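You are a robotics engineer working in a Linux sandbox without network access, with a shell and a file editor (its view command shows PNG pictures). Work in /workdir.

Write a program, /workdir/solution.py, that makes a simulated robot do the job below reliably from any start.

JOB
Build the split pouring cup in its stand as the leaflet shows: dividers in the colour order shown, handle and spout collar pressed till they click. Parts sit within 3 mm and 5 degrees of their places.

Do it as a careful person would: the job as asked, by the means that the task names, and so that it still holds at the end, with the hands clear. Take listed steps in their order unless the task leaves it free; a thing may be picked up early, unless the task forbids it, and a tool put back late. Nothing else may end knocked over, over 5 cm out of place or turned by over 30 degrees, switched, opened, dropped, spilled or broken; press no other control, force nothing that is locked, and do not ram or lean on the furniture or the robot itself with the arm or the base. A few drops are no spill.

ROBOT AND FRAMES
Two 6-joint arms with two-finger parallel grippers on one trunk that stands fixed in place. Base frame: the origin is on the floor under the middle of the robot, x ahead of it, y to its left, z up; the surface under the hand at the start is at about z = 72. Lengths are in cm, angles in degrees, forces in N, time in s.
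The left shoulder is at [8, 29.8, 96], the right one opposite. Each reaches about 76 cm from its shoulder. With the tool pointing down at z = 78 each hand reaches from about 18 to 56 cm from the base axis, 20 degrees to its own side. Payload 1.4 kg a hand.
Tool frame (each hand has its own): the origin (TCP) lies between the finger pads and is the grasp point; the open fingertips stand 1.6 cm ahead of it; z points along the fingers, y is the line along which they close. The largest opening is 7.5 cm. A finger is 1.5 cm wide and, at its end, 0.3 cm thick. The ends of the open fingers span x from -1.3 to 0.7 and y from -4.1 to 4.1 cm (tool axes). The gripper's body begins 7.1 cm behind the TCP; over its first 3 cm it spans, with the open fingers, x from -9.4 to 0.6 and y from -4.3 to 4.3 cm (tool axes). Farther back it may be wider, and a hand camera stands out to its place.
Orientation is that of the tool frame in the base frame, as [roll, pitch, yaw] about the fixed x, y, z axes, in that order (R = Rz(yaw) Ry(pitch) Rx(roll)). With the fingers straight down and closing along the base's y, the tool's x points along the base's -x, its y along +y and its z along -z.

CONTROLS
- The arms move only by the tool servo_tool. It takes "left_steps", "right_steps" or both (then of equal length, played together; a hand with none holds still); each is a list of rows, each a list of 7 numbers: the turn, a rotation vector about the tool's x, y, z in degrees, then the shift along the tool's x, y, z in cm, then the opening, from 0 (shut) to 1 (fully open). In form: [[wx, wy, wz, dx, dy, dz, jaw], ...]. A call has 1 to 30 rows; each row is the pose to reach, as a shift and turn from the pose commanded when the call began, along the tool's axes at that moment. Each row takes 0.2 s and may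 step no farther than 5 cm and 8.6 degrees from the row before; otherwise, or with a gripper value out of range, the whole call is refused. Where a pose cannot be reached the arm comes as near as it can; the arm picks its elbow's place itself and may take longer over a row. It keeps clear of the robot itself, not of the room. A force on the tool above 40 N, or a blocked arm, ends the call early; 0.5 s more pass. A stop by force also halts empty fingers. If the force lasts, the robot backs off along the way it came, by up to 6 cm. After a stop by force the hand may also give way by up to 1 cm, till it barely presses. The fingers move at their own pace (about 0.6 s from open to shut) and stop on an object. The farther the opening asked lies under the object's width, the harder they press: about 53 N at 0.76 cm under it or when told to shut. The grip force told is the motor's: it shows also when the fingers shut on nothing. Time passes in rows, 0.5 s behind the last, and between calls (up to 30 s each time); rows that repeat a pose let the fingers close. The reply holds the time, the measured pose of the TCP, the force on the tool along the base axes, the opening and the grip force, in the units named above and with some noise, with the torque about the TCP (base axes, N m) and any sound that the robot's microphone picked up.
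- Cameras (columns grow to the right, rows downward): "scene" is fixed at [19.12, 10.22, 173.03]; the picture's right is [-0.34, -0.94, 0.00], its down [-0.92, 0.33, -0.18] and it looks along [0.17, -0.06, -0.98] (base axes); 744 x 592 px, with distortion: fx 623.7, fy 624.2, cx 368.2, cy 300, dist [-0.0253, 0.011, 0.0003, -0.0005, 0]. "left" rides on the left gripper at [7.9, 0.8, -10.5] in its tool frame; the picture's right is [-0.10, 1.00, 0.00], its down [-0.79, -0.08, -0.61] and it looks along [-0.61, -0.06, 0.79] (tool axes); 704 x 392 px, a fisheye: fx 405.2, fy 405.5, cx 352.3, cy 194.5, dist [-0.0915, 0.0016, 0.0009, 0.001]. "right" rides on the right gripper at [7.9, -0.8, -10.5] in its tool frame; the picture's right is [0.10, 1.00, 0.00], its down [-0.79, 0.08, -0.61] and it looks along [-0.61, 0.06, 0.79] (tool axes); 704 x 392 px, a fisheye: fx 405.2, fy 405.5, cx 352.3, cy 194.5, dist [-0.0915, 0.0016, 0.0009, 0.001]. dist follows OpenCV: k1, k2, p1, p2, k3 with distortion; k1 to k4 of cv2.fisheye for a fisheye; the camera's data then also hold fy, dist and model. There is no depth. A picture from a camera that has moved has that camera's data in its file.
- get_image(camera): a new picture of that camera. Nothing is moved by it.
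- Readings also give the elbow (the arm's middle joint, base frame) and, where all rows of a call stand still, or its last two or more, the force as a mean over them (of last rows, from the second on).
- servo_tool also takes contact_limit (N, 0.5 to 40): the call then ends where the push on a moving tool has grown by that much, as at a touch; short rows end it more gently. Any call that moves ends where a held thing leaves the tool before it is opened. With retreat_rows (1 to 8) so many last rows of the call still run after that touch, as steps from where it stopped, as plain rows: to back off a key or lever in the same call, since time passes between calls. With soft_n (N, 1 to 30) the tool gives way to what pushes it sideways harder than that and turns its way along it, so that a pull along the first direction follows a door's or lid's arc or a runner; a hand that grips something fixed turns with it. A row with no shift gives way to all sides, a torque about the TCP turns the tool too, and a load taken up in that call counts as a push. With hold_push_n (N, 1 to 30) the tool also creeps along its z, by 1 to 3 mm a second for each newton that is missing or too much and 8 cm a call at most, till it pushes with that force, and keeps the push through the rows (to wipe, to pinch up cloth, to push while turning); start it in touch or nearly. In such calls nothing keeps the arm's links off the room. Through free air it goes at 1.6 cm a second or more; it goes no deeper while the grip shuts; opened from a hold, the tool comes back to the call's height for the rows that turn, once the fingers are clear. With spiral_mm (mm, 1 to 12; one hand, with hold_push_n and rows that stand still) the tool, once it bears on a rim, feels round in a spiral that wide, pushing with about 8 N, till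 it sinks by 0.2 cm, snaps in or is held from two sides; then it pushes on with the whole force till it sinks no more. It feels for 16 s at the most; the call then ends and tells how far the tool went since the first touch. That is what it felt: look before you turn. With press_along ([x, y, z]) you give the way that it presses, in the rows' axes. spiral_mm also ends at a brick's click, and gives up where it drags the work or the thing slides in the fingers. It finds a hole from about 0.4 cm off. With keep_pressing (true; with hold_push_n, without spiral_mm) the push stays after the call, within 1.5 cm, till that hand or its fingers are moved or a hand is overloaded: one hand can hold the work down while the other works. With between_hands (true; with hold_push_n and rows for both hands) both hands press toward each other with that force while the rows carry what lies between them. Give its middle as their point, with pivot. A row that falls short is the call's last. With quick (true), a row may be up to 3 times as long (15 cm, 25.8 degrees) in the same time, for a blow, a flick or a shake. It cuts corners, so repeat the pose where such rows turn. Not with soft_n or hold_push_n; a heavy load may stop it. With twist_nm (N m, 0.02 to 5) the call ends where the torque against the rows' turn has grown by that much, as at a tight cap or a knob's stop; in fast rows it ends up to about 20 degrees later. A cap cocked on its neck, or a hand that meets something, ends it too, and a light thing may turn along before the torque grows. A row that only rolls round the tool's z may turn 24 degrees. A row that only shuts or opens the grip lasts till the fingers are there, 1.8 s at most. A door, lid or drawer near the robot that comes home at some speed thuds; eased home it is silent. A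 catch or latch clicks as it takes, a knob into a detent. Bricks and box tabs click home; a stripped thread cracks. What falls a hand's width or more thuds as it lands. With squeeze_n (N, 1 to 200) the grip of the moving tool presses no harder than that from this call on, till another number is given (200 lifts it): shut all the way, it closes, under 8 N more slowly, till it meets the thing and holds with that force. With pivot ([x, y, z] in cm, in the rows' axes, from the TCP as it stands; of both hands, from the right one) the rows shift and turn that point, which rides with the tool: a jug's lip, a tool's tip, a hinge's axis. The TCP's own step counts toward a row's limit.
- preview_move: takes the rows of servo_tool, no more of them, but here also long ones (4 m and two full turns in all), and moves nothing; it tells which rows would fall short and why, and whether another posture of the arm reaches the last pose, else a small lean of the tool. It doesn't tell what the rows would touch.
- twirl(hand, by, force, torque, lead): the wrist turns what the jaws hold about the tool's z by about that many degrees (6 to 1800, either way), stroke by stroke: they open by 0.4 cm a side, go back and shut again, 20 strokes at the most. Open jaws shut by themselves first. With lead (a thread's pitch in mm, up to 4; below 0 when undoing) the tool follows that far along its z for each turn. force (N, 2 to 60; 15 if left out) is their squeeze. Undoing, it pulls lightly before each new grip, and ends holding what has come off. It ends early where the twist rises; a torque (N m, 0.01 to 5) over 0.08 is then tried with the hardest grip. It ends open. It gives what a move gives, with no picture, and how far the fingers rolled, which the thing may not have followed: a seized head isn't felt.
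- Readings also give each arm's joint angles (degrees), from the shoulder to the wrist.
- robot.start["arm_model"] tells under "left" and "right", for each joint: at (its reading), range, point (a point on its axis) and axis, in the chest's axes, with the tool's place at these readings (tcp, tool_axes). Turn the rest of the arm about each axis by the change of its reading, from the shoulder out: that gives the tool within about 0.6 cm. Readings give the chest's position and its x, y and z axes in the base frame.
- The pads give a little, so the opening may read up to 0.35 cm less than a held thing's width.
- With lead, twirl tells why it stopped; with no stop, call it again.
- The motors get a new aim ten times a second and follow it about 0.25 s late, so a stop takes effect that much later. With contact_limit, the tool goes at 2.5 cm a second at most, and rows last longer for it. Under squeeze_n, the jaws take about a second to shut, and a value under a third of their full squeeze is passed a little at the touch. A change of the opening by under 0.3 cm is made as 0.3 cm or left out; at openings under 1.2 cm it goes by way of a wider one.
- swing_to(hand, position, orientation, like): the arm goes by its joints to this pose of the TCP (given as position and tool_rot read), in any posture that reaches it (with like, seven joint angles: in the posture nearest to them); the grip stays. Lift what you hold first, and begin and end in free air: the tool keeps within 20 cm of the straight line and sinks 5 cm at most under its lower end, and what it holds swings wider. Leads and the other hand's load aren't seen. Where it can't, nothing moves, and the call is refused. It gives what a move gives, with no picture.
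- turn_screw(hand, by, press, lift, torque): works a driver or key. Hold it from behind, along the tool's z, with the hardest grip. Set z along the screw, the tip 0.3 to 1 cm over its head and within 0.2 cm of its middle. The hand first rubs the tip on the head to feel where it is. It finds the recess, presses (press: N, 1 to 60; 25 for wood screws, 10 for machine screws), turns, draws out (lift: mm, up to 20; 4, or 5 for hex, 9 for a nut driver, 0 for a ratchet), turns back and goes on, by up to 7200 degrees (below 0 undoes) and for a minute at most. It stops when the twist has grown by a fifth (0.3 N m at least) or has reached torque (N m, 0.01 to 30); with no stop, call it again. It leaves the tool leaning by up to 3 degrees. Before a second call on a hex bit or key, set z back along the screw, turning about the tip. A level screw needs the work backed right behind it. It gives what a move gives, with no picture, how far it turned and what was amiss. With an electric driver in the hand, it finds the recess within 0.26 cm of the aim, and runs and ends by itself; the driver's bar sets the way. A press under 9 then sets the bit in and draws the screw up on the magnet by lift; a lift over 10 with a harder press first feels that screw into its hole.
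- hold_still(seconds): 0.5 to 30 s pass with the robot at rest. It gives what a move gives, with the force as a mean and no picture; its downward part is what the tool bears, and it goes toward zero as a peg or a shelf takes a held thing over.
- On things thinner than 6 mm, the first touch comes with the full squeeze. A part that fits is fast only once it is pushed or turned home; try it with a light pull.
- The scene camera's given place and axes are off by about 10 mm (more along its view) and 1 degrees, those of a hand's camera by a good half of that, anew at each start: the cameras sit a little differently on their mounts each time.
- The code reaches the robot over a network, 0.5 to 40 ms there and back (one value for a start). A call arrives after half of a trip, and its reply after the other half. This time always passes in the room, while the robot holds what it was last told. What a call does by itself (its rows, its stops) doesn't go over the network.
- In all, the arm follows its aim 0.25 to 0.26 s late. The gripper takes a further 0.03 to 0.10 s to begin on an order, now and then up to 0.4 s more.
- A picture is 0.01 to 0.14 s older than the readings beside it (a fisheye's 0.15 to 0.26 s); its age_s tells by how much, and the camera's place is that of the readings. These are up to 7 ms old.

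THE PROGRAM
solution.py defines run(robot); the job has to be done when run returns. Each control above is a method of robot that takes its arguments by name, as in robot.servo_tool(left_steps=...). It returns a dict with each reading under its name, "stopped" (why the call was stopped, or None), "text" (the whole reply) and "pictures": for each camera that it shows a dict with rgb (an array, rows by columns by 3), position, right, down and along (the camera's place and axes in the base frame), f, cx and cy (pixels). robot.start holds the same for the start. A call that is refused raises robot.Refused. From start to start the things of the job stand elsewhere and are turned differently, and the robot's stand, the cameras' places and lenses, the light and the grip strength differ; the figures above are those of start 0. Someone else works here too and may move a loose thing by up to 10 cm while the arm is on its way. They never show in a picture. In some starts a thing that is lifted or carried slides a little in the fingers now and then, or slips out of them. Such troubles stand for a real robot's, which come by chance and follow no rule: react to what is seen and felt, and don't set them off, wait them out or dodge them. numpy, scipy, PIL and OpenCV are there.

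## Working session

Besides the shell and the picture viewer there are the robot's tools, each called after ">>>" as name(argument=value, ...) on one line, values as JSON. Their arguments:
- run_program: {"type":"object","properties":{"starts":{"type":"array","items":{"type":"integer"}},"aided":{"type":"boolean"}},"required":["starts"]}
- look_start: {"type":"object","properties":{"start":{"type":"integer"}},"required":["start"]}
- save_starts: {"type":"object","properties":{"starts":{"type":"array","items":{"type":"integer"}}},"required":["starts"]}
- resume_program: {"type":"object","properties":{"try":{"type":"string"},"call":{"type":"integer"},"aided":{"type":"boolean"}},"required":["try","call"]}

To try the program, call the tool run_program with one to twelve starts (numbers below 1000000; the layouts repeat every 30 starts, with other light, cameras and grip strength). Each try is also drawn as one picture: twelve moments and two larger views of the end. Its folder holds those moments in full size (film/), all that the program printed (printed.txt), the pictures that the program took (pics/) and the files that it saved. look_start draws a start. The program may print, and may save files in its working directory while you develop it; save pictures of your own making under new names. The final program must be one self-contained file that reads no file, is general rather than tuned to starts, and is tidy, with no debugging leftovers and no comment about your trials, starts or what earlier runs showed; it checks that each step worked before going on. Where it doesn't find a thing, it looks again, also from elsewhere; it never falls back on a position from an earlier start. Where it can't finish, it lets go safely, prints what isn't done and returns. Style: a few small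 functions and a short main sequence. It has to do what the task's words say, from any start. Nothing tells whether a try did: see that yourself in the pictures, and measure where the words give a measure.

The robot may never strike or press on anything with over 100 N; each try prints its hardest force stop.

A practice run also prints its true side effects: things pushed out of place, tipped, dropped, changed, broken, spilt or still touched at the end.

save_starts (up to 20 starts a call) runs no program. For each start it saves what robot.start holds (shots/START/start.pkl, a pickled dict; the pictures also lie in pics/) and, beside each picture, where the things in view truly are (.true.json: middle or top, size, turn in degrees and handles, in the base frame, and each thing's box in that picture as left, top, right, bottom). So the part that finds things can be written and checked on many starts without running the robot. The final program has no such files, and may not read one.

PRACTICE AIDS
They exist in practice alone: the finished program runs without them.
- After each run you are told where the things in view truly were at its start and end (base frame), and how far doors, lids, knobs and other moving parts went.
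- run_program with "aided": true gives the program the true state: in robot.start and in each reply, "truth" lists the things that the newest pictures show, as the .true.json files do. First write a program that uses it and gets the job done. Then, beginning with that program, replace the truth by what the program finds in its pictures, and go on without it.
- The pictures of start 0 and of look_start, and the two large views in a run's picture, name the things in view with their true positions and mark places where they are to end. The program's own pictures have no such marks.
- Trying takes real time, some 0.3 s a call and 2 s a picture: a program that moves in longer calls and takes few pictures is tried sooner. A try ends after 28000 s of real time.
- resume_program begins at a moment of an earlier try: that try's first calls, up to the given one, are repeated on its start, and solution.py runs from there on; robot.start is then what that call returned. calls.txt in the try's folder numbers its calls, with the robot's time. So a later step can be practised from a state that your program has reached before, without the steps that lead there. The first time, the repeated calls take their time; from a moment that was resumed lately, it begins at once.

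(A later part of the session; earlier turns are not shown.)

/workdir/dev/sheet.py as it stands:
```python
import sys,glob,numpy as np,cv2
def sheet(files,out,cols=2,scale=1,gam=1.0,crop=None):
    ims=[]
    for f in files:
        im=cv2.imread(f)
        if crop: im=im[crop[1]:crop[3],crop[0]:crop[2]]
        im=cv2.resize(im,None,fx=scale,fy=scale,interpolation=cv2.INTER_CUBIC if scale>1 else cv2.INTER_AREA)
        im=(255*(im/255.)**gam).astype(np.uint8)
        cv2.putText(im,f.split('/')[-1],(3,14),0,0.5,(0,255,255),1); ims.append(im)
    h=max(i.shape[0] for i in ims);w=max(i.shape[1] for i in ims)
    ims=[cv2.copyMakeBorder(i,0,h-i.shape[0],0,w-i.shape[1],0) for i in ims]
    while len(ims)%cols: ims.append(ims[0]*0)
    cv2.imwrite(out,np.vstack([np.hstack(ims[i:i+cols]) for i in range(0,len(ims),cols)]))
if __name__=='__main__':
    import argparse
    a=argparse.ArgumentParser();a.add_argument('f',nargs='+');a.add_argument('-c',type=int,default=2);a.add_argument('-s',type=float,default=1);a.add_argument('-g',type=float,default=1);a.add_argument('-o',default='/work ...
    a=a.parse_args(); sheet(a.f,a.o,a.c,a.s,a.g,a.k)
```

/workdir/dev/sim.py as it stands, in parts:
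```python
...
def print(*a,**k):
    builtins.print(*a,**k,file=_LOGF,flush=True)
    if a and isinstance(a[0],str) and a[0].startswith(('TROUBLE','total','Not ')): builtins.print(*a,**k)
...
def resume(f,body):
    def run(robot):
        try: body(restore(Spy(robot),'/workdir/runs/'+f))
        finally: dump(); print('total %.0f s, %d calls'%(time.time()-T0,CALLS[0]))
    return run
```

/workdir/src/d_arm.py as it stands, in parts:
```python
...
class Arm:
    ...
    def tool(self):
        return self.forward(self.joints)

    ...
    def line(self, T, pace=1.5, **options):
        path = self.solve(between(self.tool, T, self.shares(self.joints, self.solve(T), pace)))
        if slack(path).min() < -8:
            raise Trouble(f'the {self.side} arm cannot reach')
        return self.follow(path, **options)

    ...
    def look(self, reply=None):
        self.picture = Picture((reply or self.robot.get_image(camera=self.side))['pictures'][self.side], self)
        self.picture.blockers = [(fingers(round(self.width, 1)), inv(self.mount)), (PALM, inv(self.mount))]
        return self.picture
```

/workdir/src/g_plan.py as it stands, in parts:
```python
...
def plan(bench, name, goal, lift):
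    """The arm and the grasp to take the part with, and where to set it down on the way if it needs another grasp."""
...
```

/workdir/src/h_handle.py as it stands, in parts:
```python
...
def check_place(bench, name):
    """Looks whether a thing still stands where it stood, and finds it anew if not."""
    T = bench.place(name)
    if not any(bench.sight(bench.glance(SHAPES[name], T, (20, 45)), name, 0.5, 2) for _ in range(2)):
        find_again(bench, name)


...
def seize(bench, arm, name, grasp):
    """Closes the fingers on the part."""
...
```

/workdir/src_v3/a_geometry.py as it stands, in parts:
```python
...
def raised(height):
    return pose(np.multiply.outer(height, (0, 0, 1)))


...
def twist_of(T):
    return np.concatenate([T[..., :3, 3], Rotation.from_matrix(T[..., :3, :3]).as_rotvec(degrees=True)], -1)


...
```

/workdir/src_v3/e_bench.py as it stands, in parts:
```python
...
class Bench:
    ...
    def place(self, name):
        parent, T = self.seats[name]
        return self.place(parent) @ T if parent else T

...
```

>>> resume_program(try="029_start52", call=241, aided=true)

```text
start 52: the program ran to its end; ended at 435 s after 49 calls; force stops 0; side effects: sc purple is still touched; picture: runs/030_start52/film.png
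truly, at the start (base frame, cm): split cup body middle [68.9, 5.5, 76.2], turned 20.0 degrees; blue divider middle [44.9, 7.4, 77.5], turned -124.0 degrees; yellow divider middle [40.8, 1.4, 77.5], turned -124.0 degrees; purple divider middle [38.8, -1.6, 77.5], turned -124.0 degrees; teal divider middle [46.9, 10.3, 77.5], turned -124.0 degrees; red divider middle [42.8, 4.4, 77.5], turned -124.0 degrees; cup handle middle [36.1, -5.5, 78.1], turned -124.0 degrees; spout collar middle [57.5, 15.1, 73.4], turned 121.0 degrees; divider holder middle [41.3, 2.2, 76.1], turned -124.0 degrees; cup stand middle [56.2, -8.1, 74.1], turned -135.0 degrees; yellow painting t-shirt middle [25.7, -40.6, 72.2], its own corners (two of the hem, then the upper outer ends) [[30.3, -68.7, 72.2], [53.9, -45.2, 72.2], [35.5, -14.6, 72.3], [-0.2, -50.3, 72.3]], the middle of its top edge [11.4, -26.2, 72.2], 100% lying open
truly, at the end (base frame, cm): split cup body middle [55.9, -7.8, 77.6], turned -135.0 degrees; blue divider middle [59.1, -5.5, 78.7], turned -135.0 degrees; yellow divider middle [57.7, -6.9, 78.7], turned -134.0 degrees; purple divider middle [56.4, -8.4, 85.5], turned -133.0 degrees; teal divider middle [46.6, 9.8, 77.5], turned -125.0 degrees; red divider middle [42.6, 4.0, 77.5], turned -125.0 degrees; cup handle middle [35.8, -5.8, 78.1], turned -125.0 degrees; spout collar middle [57.5, 15.1, 73.4], turned 121.0 degrees; cup stand middle [56.2, -8.1, 74.1], turned -135.0 degrees; divider holder middle [41.1, 1.9, 76.1], turned -125.0 degrees; split cup leaflet middle [75.0, -18.8, 85.3], turned -129.0 degrees; yellow painting t-shirt middle [25.7, -40.6, 72.2], its own corners (two of the hem, then the upper outer ends) [[30.3, -68.7, 72.2], [53.9, -45.2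, 72.2], [35.5, -14.6, 72.3], [-0.2, -50.3, 72.3]], the middle of its top edge [11.4, -26.2, 72.2], 100% lying open
[-0.1   0.    8.44  0.11  0.14  0.09] TRUE div [-0.    0.14 12.9 ] 1 -132.0 body [ 0.07 -0.64  3.3 ] 0 hold [41.1, 1.9, 76.1]
7.68 [-0.07 -0.02  7.69  0.1  -0.07  0.18] TRUE div [-0.    0.14 12.1 ] 1 -131.0 body [ 0.07 -0.64  3.3 ] 0 hold [41.1, 1.9, 76.1] 5.0
6.88 [-0.1   0.03  7.12  0.11  0.07 -0.18] TRUE div [ 0.07  0.07 11.6 ] 1 -132.0 body [ 0.   -0.57  3.3 ] 0 hold [41.1, 1.9, 76.1] 3.8
6 [-0.11  0.09  6.95  0.72  0.24 -0.16] TRUE div [ 0.07  0.07 11.5 ] 1 -132.0 body [ 0.   -0.57  3.4 ] 0 hold [41.1, 1.9, 76.1] 3.7
5 [-0.1   0.36  6.83  1.35  0.59 -0.82] TRUE div [ 0.07  0.35 11.4 ] 1 -133.0 body [ 0.   -0.42  3.5 ] 3 hold [41.1, 1.9, 76.1] 3.7
total 410 s, 290 calls
```

```bash
cd /workdir/runs/030_start52; ls pics | grep -v json | tail -30 | tr '\n' ' '; cat log.txt | head; python3 - <<'E'
import cv2,glob,numpy as np
L=sorted(glob.glob('pics/*_left.png')); R=sorted(glob.glob('pics/*_right.png'))
ims=[cv2.imread(f) for f in (L[-1],R[-1],R[-2],R[-4])]
cv2.imwrite('/workdir/v/a.png',np.vstack([np.hstack(ims[:2]),np.hstack(ims[2:])]))
E
```

```text
273_left.png 277_left.png 280_right.png 282_right.png 293_right.png 305_scene.png 308_scene.png 313_scene.png 318_scene.png 323_scene.png 324_right.png    f000 <245> l purple 28 0.37 [ 0.17  0.27 -0.06  1.14 -0.29 -2.97]
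   f001 <247> r body 197 0.70 [-0.08 -0.33  0.02  0.01 -0.09 -0.13]
   f002 <247> r purple 55 0.42 [ 0.42 -0.89 -0.81 -2.39  0.52  1.82]
   f003 <249> r body 155 0.62 [ 0.07  0.37  0.22  0.    0.08 -0.34]
   f004 <249> r purple 66 0.49 [ 0.57 -0.97 -0.69 -2.34  0.03  0.88]
   f005 <260> r body 165 0.64 [ 0.48 -0.55 -0.5  -0.14 -0.15 -0.47]
   f006 <260> r purple 68 0.52 [-0.04 -0.05  0.07 -0.11 -0.02  0.23]
total 410 s, 290 calls
```

View /workdir/v/a.png

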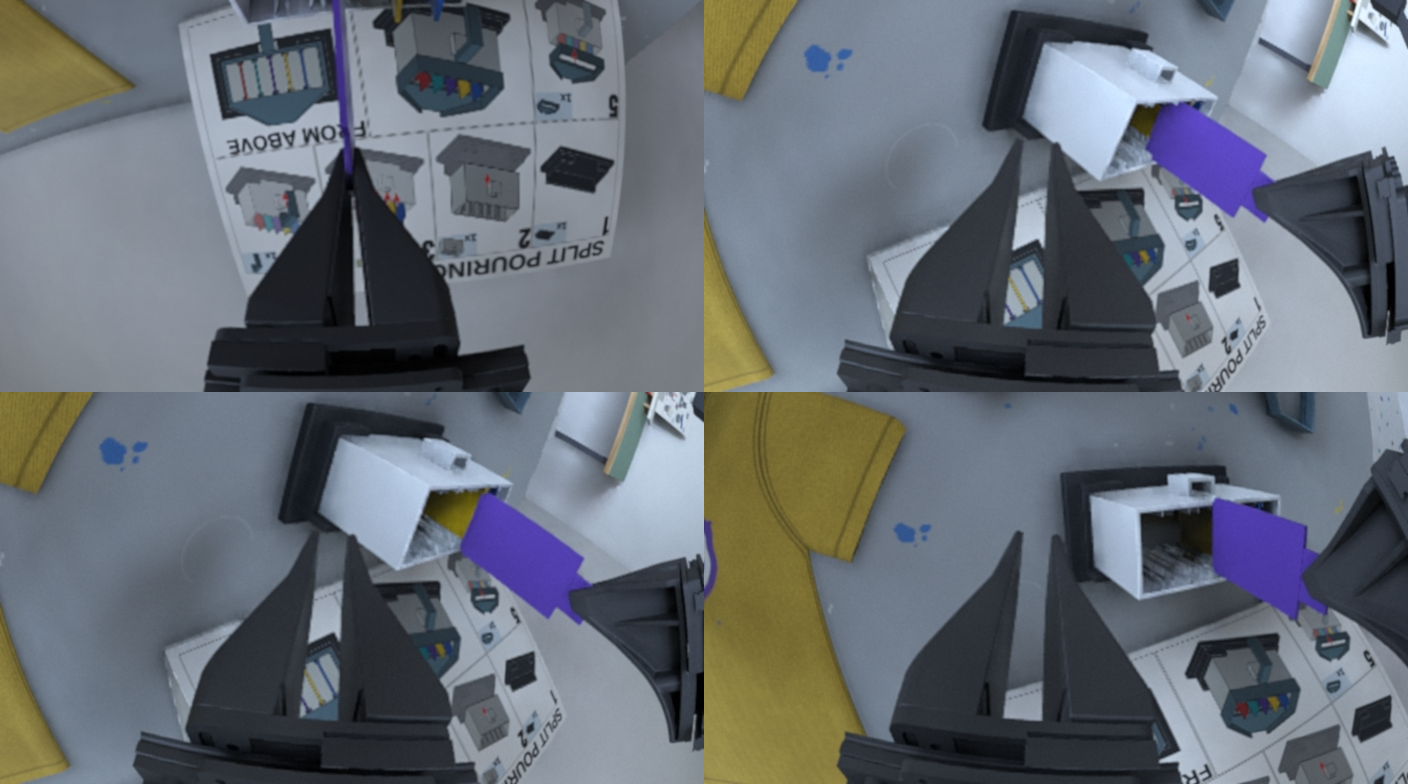

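```bash
cd /workdir/runs/029_start41; ls film | tr '\n' ' '; python3 - <<'E'
import cv2,glob,numpy as np
R=sorted(glob.glob('pics/*_right.png')); F=sorted(glob.glob('film/*'))
ims=[cv2.resize(cv2.imread(f),(704,560)) for f in (F[-3],F[-1])]+[cv2.imread(R[-1]),cv2.imread(R[-3])]
cv2.imwrite('/workdir/v/a.png',np.vstack([np.hstack(ims[:2]),np.hstack(ims[2:])]))
E
tail -12 calls.txt | cut -c1-200; cd ../029_start88; python3 - <<'E'
import cv2,glob,numpy as np
R=sorted(glob.glob('pics/*_right.png'))
ims=[cv2.imread(R[-2]),cv2.imread(R[-1])]+[cv2.resize(cv2.imread(glob.glob(f)[0]),(704,392)) for f in ('f009*','f010*')]
cv2.imwrite('/workdir/v/b.png',np.vstack([np.hstack(ims[:2]),np.hstack(ims[2:])]))
E
```

```text
00_0s.png 01_22s.png 02_76s.png 03_96s.png 04_115s.png 05_148s.png 06_176s.png 07_221s.png 08_262s.png 09_309s.png 10_383s.png 11_428s.png 269 417.3 s servo_tool
270 417.3 s get_image
271 418.8 s servo_tool
272 419.7 s servo_tool
273 420.6 s servo_tool
274 421.6 s servo_tool
275 422.5 s servo_tool
276 423.4 s servo_tool
277 424.4 s servo_tool
278 425.6 s servo_tool
279 426.6 s servo_tool
280 427.5 s servo_tool
```

View /workdir/v/a.png

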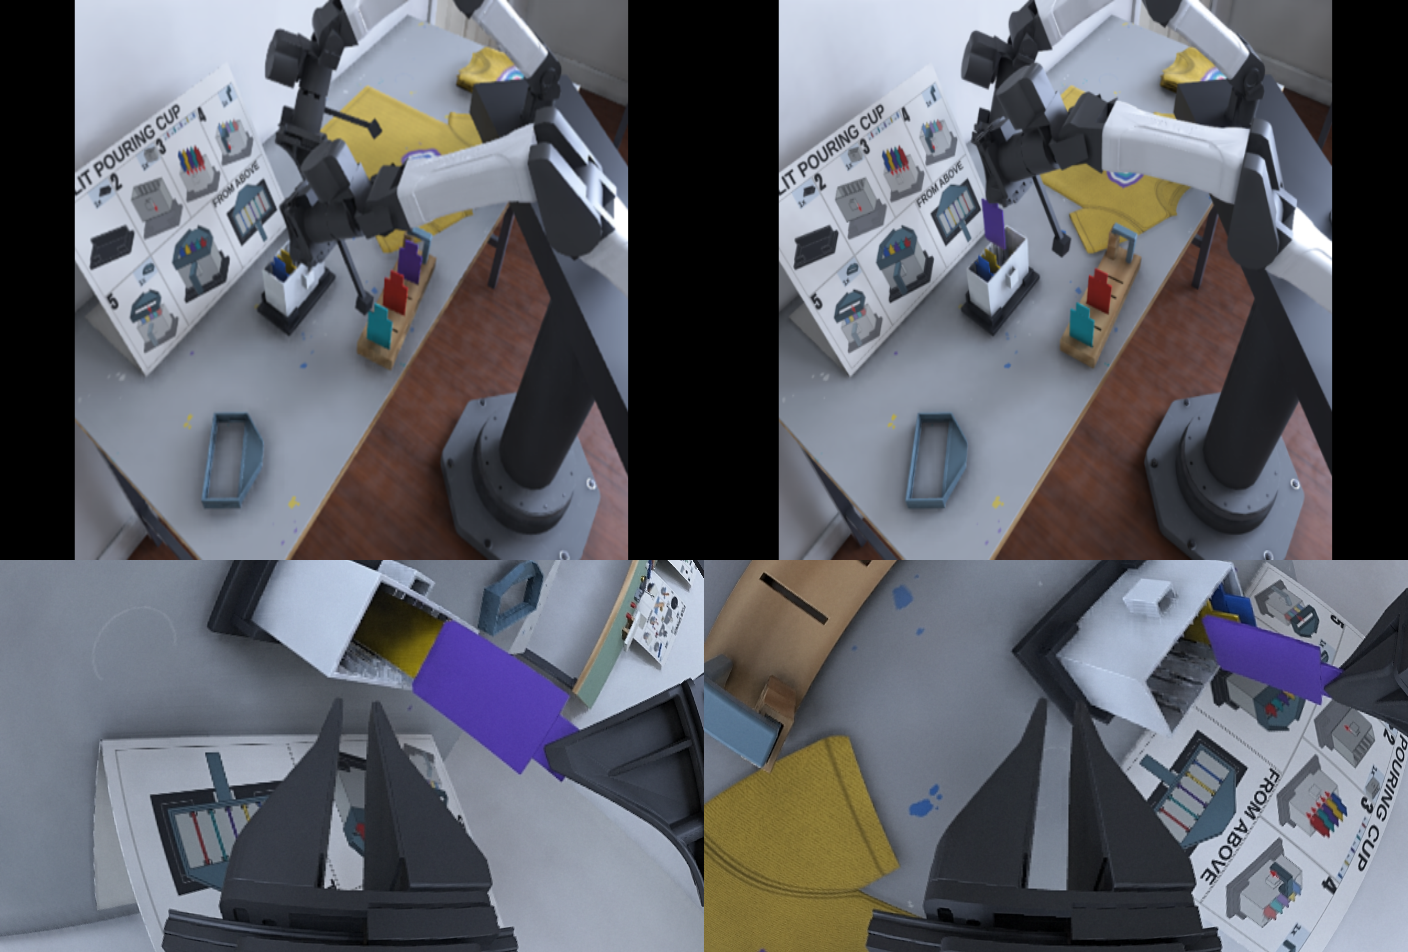

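View /workdir/v/b.png

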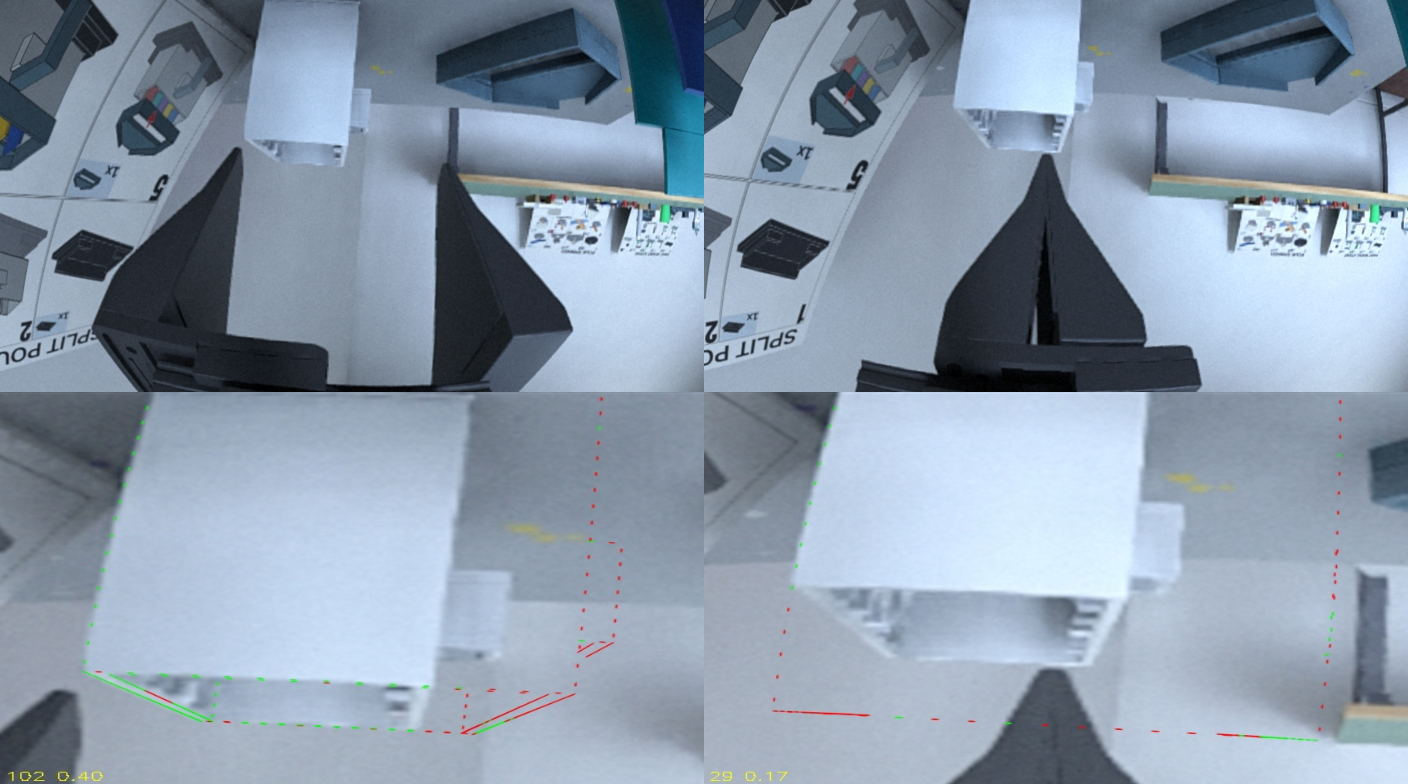

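```bash
cd /workdir/runs/029_start70; tail -20 calls.txt | tr '\n' ';'; python3 - <<'E'
import cv2,glob,numpy as np
R=sorted(glob.glob('pics/*_left.png')); F=sorted(glob.glob('film/*')); print(R[-3:],F[-3:])
ims=[cv2.resize(cv2.imread(f),(704,560)) for f in (F[-2],F[-1])]+[cv2.imread(R[-2]),cv2.imread(R[-1])]
cv2.imwrite('/workdir/v/a.png',np.vstack([np.hstack(ims[:2]),np.hstack(ims[2:])]))
E
cd ..; grep -B3 -A25 TROUBLE 029_start34/log.txt | cut -c1-160 | head -90
```

```text
342 541.9 s servo_tool;343 541.9 s get_image;344 546.0 s servo_tool;345 546.9 s servo_tool;346 546.9 s get_image;347 548.4 s servo_tool;348 555.2 s servo_tool;349 555.9 s servo_tool;350 558.2 s servo_tool;351 559.4 s servo_tool;352 559.4 s get_image;353 560.8 s servo_tool;354 562.3 s servo_tool;355 563.3 s servo_tool;356 564.6 s servo_tool;357 566.3 s servo_tool;358 566.3 s get_image;359 567.6 s servo_tool;360 570.2 s servo_tool;361 571.0 s servo_tool;['pics/387_left.png', 'pics/393_left.png', 'pics/399_left.png'] ['film/09_373s.png', 'film/10_463s.png', 'film/11_571s.png']
collar 0 2 [[280.0, 71.0]] 1
collar 1 2 [[280.0, 71.0], [275.0, 55.0]] 2
found collar [60.75 17.77 72.2   0.    0.   86.52]
TROUBLE the collar was not where it had been
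   f098 <459> l collar 331 0.55 [ 0.24  0.1  -0.16 -0.05 -0.17  0.01]
plan collar left [  6.13   0.58   2.93 116.4  116.4  -20.53] [  60.   25.   72.   -0.   -0. -180.]
   f099 <462> l collar 369 0.61 [ 0.2   0.07 -0.01 -0.21 -0.17  0.27]
   f100 <468> l collar 316 0.61 [ 0.15  0.09 -0.03 -0.19 -1.62 -0.97]
   f101 <470> l collar 333 0.64 [ 0.02  0.   -0.04  0.13 -0.34 -0.01]
   f102 <478> l collar 332 0.58 [-0.1  -0.05  0.17  0.21  0.79  0.44]
plan collar left [   6.13    0.06    2.91 -109.16  109.16   31.3 ] False
   f103 <483> l collar 280 0.56 [ 0.16 -0.07 -0.2  -0.49 -0.28 -0.26]
   f104 <491> l collar 241 0.56 [ 0.03 -0.11  0.06 -0.97 -0.26 -0.4 ]
== checkpoint collar_picked call 491 970 s
   f105 <496> l collar 231 0.53 [-0.    0.    0.   -0.06 -0.1  -0.05]
   f106 <499> r body 130 0.78 [-0.39 -0.35 -0.12 -0.24  0.2   0.16]
   f107 <499> r collar 213 0.47 [-0.13  0.27 -0.19 -0.08  0.65  0.09]
   f108 <503> r body 186 0.82 [-0.05  0.05  0.04 -0.3   0.52  0.35]
   f109 <503> r collar 179 0.57 [ 0.05  0.15 -0.28  0.27  0.09 -0.04]
  seen [-0.15  0.25  2.43  0.11  0.4  -0.23]
  down [-0.57 -0.59  0.97  6.5  -3.    0.  ] [-0.54 -0.62  0.91  6.49 -3.21 -0.17]
  down [ 0.28  0.26  0.97  6.5  -3.    0.  ] [ 0.18  0.06  0.91  6.09 -2.85  0.07]
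  down [ 0.3   0.29  0.56  3.25 -1.5   0.  ] [ 0.24  0.    0.17  2.68 -1.27  0.07]
  down [0.25 0.25 0.2  0.   0.   0.  ] [ 0.19  0.04  0.13 -0.5   0.11  0.05]
  down [ 0.   0.  -0.3  0.   0.   0. ] [ 0.12 -0.02 -0.07  0.    0.17  0.  ]
  press left 3.0 [ 0.04 -0.03 -0.02  0.04  0.1  -0.08] 0.2 False
  press left 6.0 [ 0.13 -0.13  0.03  0.28  0.31 -0.16] 0.2 False
  press left 9.0 [ 0.23 -0.14  0.12  0.36  0.51 -0.32] 0.2 False
  press left 12.0 [ 0.44 -0.24  0.18  0.69  0.82 -0.57] 0.22 False
```

View /workdir/v/a.png

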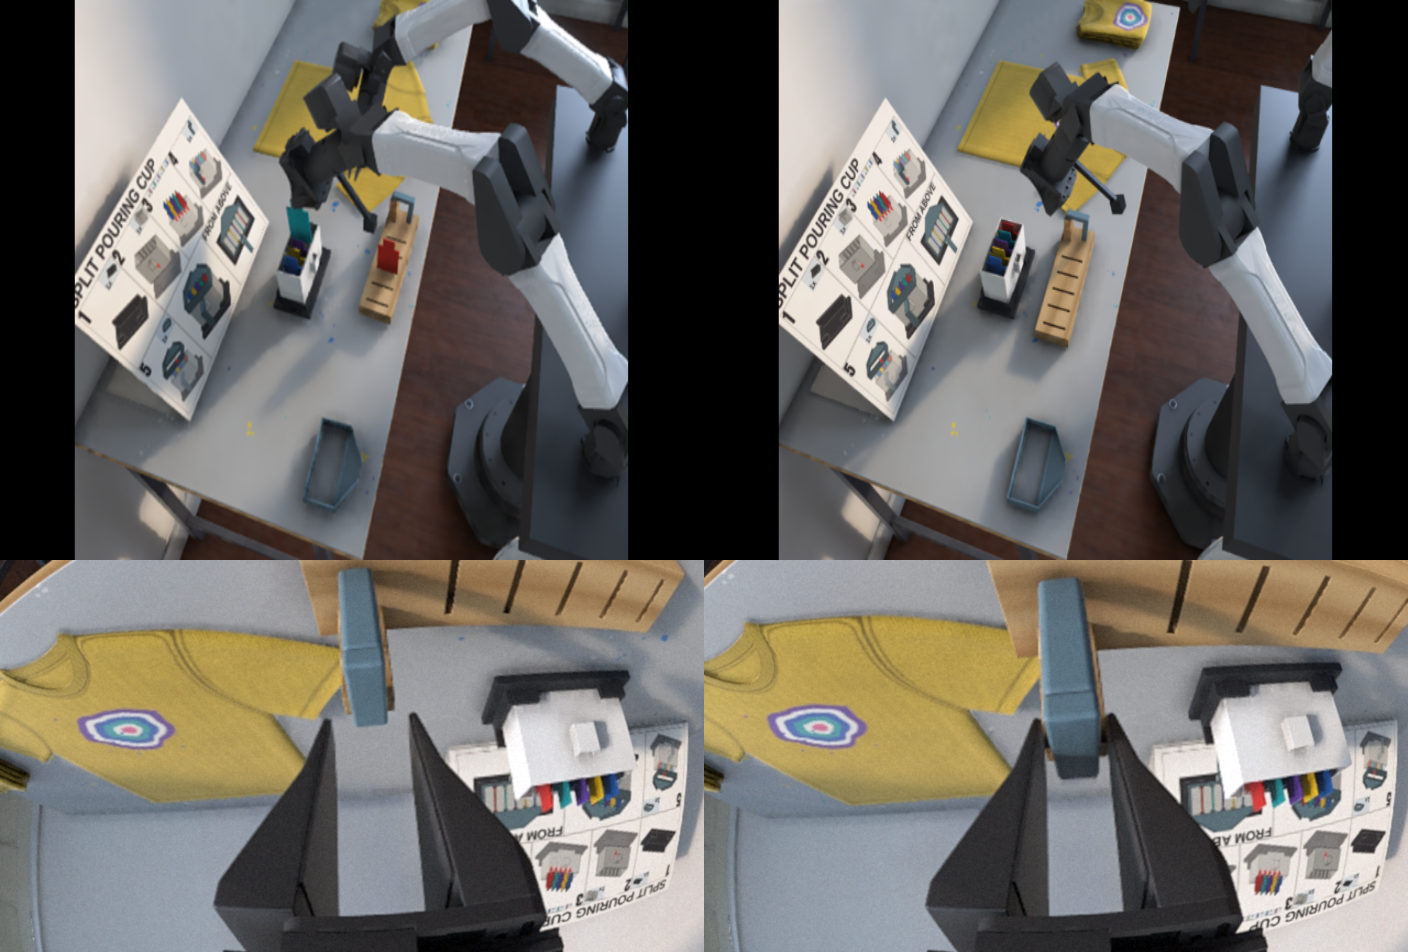

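```bash
cd /workdir; cat > solution.py <<'E'
exec(open('/workdir/dev/sim.py').read())
def tr(b):
    b.arms[0].robot.get_image(camera='scene'); c=TRUTH['cup handle']; h=TRUTH['divider holder']
    return 'TRUE handle %s %s %s hold %s %s %s'%(c['centre'],c['tilt'],c['yaw'],h['centre'],h['tilt'],h['foot_top_z'])
def go(b):
    name='handle'; check_place(b,'holder')
    arm,grasp,stage=plan(b,name,b.place('body')@HANDLE_SEAT,5.9)
    builtins.print(tr(b)); seize(b,arm,name,grasp); T=arm.tool; builtins.print(twist_of(inv(b.place(name))@T@inv(arm.grip)),arm.width,tr(b))
    for h in (.4,.8,1.2,1.8,2.6,3.5):
        arm.line(raised(h)@T,free=False); builtins.print(h,twist_of(inv(b.place(name))@arm.tool@inv(arm.grip)),tr(b),[l for l in arm.text.split('\n') if l.startswith('left_con')])
    b.look(arm)
run=resume('029_start70/ck_handle.pkl',go)
E
```

```text
(no output)
```

>>> resume_program(try="029_start70", call=343, aided=true)

```text
start 70: the program ran to its end; ended at 575 s after 33 calls; force stops 0; side effects: sc handle is still touched; picture: runs/031_start70/film.png
truly, at the start (base frame, cm): split cup body middle [63.8, 32.1, 76.2], turned 30.0 degrees; blue divider middle [47.0, 7.2, 77.5], turned -90.0 degrees; yellow divider middle [47.1, 0.0, 77.5], turned -90.0 degrees; purple divider middle [47.1, -3.6, 77.5], turned -90.0 degrees; teal divider middle [47.0, 10.8, 77.5], turned -90.0 degrees; red divider middle [47.0, 3.6, 77.5], turned -90.0 degrees; cup handle middle [47.2, -8.3, 78.1], turned -90.0 degrees; spout collar middle [48.0, 39.3, 73.4], turned 92.0 degrees; divider holder middle [47.1, 1.0, 76.1], turned -90.0 degrees; cup stand middle [65.5, 9.0, 74.1], turned -90.0 degrees
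truly, at the end (base frame, cm): split cup body middle [65.0, 9.1, 77.4], turned -90.0 degrees; blue divider middle [65.6, 12.9, 78.5], turned -90.0 degrees; yellow divider middle [65.6, 11.0, 78.5], turned -90.0 degrees; purple divider middle [65.6, 9.1, 78.6], turned -90.0 degrees; teal divider middle [65.6, 7.2, 78.6], turned -90.0 degrees; red divider middle [65.6, 5.3, 78.6], turned -90.0 degrees; cup handle middle [46.9, -8.6, 81.3], turned -94.0 degrees; spout collar middle [48.0, 39.3, 73.4], turned 92.0 degrees; divider holder middle [47.4, 0.8, 76.1], turned -94.0 degrees; cup stand middle [65.5, 9.0, 74.1], turned -90.0 degrees; yellow painting t-shirt middle [66.9, -35.5, 72.2], its own corners (two of the hem, then the upper outer ends) [[90.0, -52.2, 72.2], [90.0, -18.9, 72.2], [55.4, -10.3, 72.3], [55.4, -60.7, 72.3]], the middle of its top edge [46.6, -35.5, 72.2], 100% lying open
TRUE handle [46.8, -8.6, 78.1] 3 -93.0 hold [47.3, 0.7, 76.1] 0 [72.0, 80.2]
[-0.01 -0.11  0.02 -0.51  0.38 -0.19] 2.31 TRUE handle [46.9, -8.6, 78.1] 3 -93.0 hold [47.3, 0.7, 76.1] 0 [72.0, 80.2]
0.4 [-0.11 -0.2   0.62 -0.9   0.74 -0.29] TRUE handle [46.8, -8.5, 78.5] 4 -93.0 hold [47.2, 0.8, 76.3] 1 [72.0, 80.7] ['left_contact_force: [1.1, -2.7, -1.5]']
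0.8 [-0.14 -0.22  0.67 -0.89  0.82 -0.24] TRUE handle [46.7, -8.5, 78.6] 4 -93.0 hold [47.2, 0.8, 76.4] 1 [72.0, 80.7] ['left_contact_force: [2.8, -4.0, -1.0]']
1.2 [-0.15 -0.17  1.03 -0.89  0.73 -0.09] TRUE handle [46.8, -8.4, 78.7] 1 -94.0 hold [47.3, 0.9, 76.1] 0 [72.0, 80.2] ['left_contact_force: [5.2, -4.7, -0.9]']
1.8 [ 0.01 -0.19  1.75 -0.8   0.82 -0.54] TRUE handle [46.8, -8.4, 79.4] 2 -94.0 hold [47.4, 0.9, 76.1] 0 [72.0, 80.2] ['left_contact_force: [-1.7, 0.7, -1.3]']
2.6 [-0.08 -0.06  2.39 -0.6   0.46 -0.04] TRUE handle [46.9, -8.5, 80.1] 2 -94.0 hold [47.4, 0.8, 76.1] 0 [72.0, 80.2] ['left_contact_force: [-0.5, 0.7, -1.8]']
3.5 [ 0.2  -0.09  3.59 -0.51  0.29 -0.34] TRUE handle [46.9, -8.6, 81.3] 1 -94.0 hold [47.4, 0.8, 76.1] 0 [72.0, 80.2] ['left_contact_force: [-0.5, 0.2, -1.0]']
total 614 s, 376 calls
```

```bash
cd /workdir/runs; python3 - <<'E'
import cv2,glob,numpy as np,pickle
for r in ('029_start34','029_start70'):
    print(r,[l.strip() for l in open(r+'/log.txt') if ' body ' in l and l.startswith('   f')][:12])
E
cd 029_start34; ls pics | grep png | head -40 | tr '\n' ' '; python3 ../../dev/sheet.py f00[1-9]_body.jpg -c 3 -s 0.8
```

```text
029_start34 ['f000 <18> l body 273 0.75 [ 0.26  0.2   0.29 -0.99 -0.03  0.09]', 'f001 <23> l body 179 0.68 [-0.26  0.13  0.05  0.71  0.02 -2.71]', 'f002 <31> l body 182 0.75 [-0.12 -0.19 -0.08 -0.75 -0.21 -2.9 ]', 'f003 <34> l body 113 0.73 [ 0.03 -0.02 -0.04  0.22 -0.4  -0.25]', 'f004 <44> l body 325 0.77 [ 0.18  0.02 -0.   -0.52 -0.16  3.28]', 'f005 <48> l body 179 0.63 [ 0.16  0.15 -0.11 -0.28 -0.42 -0.32]', 'f006 <55> l body 184 0.74 [ 0.03 -0.    0.13 -0.19 -0.19 -0.49]', 'f007 <60> l body 186 0.75 [-0.01 -0.01 -0.    0.04 -0.03 -0.06]', 'f008 <68> l body 319 0.77 [ 0.23 -0.22 -0.08 -0.44 -0.48  0.43]', 'f009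 <72> l body 236 0.78 [-0.03  0.21 -0.07 -0.37 -0.34 -0.29]', 'f010 <79> l body 225 0.82 [ 0.03 -0.12  0.03 -0.26 -0.18 -0.18]', 'f011 <85> l body 221 0.81 [ 0.    0.   -0.   -0.   -0.03 -0.07]']
029_start70 ['f000 <19> l body 280 0.72 [ 0.09  0.38 -0.2   0.07 -0.76 -0.  ]', 'f001 <24> l body 240 0.73 [-0.29  0.42 -0.12 -0.2   0.2   0.54]', 'f002 <33> l body 197 0.73 [ 0.23  0.04  0.25  0.16 -0.2  -0.82]', 'f003 <35> l body 190 0.71 [-0.06 -0.02  0.02 -0.18 -0.07 -0.06]', 'f004 <44> l body 306 0.69 [-0.07  0.06 -0.15 -0.48 -0.    0.2 ]', 'f005 <48> l body 182 0.54 [-0.35  0.35  0.   -0.4   0.55  0.65]', 'f006 <54> l body 223 0.66 [-0.13 -0.14  0.06 -0.41  0.48 -0.25]', 'f007 <61> l body 220 0.66 [ 0.03  0.01 -0.   -0.01 -0.09  0.2 ]', 'f009 <63> r body 224 0.74 [ 0.23  0.23 -0.39 -0.24  0.33 -0.48]', 'f011 <66> r body 226 0.63 [ 0.34  0.33 -0.3  -0.28 -0.11 -0.57]', 'f013 <77> r body 232 0.64 [ 0.21 -0.11 -0.16 -0.19  0.07 -0.09]', 'f015 <98> r body 207 0.62 [ 0.03  0.09  0.05 -0.63  0.04 -0.41]']
000_left.png 000_right.png 000_scene.png 008_left.png 010_right.png 013_left.png 015_right.png 018_left.png 020_right.png 023_left.png 029_left.png 039_left.png 043_left.png 056_left.png 061_left.png 069_left.png 075_left.png 085_left.png 090_left.png 097_left.png 104_left.png 108_right.png 110_right.png 122_right.png 145_right.png 148_right.png 153_left.png 160_left.png 165_left.png 167_right.png 170_right.png 178_right.png 192_right.png 195_left.png 201_left.png 207_left.png 213_left.png 215_right.png 218_right.png 228_right.png 
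```

View /workdir/v/a.png

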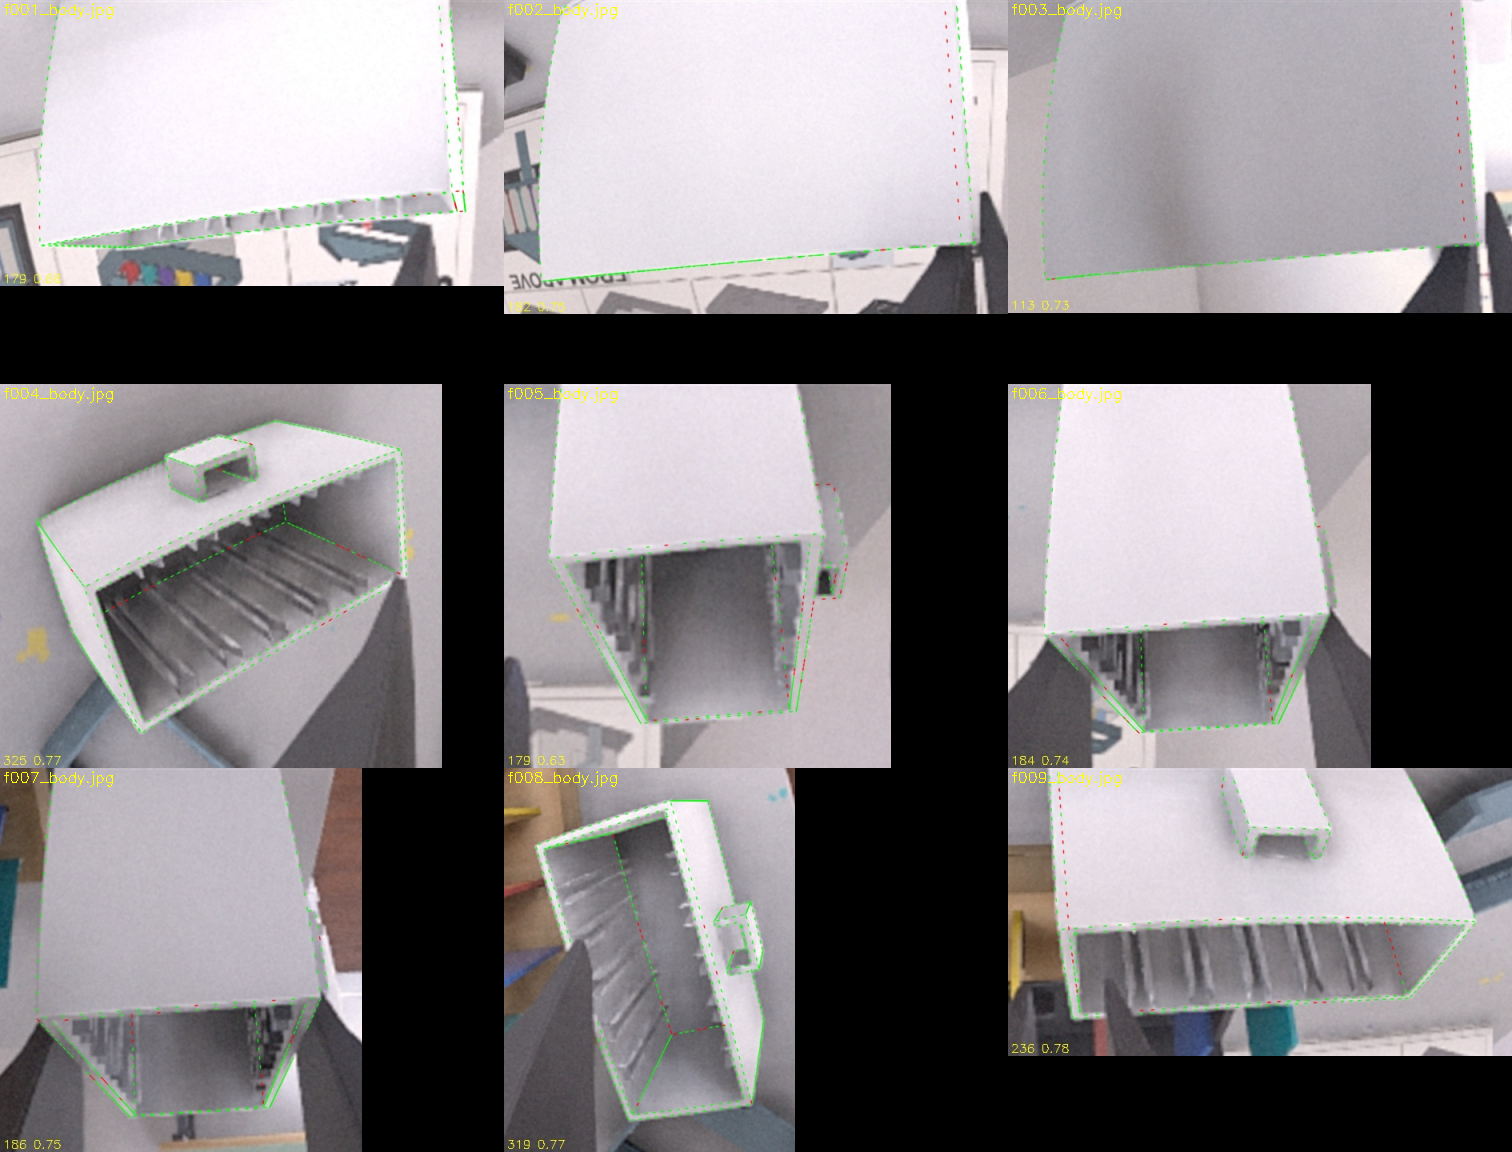

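```bash
cd /workdir/runs; python3 - <<'E'
import glob,re,collections,numpy as np
D=collections.defaultdict(list)
for f in glob.glob('029*/log.txt')+glob.glob('023*/printed.txt'):
    prev=''
    for l in open(f):
        m=re.match(r'   f\d+ <\d+> (\w) (\w+) (\d+) ([\d.]+)',l)
        if m:
            n=m[2] if m[2] in('body','stand','holder','collar','handle') else 'div'
            D[n,'aim' if prev.startswith('plan') else 'other'].append((float(m[4]),int(m[3])))
        prev=l
for k,v in sorted(D.items()):
    v=np.array(v); print(k,len(v),np.sort(v[:,0])[:8],np.median(v[:,0]),np.sort(v[:,1])[:5])
E
```

```text
('body', 'aim') 15 [0.4  0.54 0.62 0.63 0.68 0.69 0.73 0.74] 0.74 [ 50.  77. 102. 124. 175.]
('body', 'other') 227 [0.17 0.25 0.26 0.26 0.26 0.26 0.3  0.3 ] 0.73 [29. 46. 47. 48. 50.]
('collar', 'aim') 6 [0.22 0.47 0.5  0.53 0.56 0.61] 0.515 [119. 239. 257. 280. 316.]
('collar', 'other') 31 [0.16 0.17 0.17 0.21 0.22 0.35 0.41 0.42] 0.5 [49. 63. 64. 67. 90.]
('div', 'other') 215 [0.33 0.35 0.35 0.36 0.36 0.36 0.37 0.38] 0.52 [17. 18. 22. 22. 22.]
('handle', 'other') 22 [0.29 0.32 0.34 0.39 0.39 0.42 0.44 0.45] 0.46 [51. 62. 63. 64. 81.]
('holder', 'aim') 31 [0.52 0.53 0.54 0.54 0.6  0.6  0.61 0.62] 0.66 [29. 36. 37. 50. 54.]
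('holder', 'other') 43 [0.52 0.55 0.57 0.57 0.57 0.58 0.59 0.59] 0.68 [56. 64. 77. 77. 84.]
('stand', 'other') 28 [0.36 0.4  0.41 0.43 0.43 0.44 0.46 0.47] 0.5 [100. 112. 112. 113. 123.]
```

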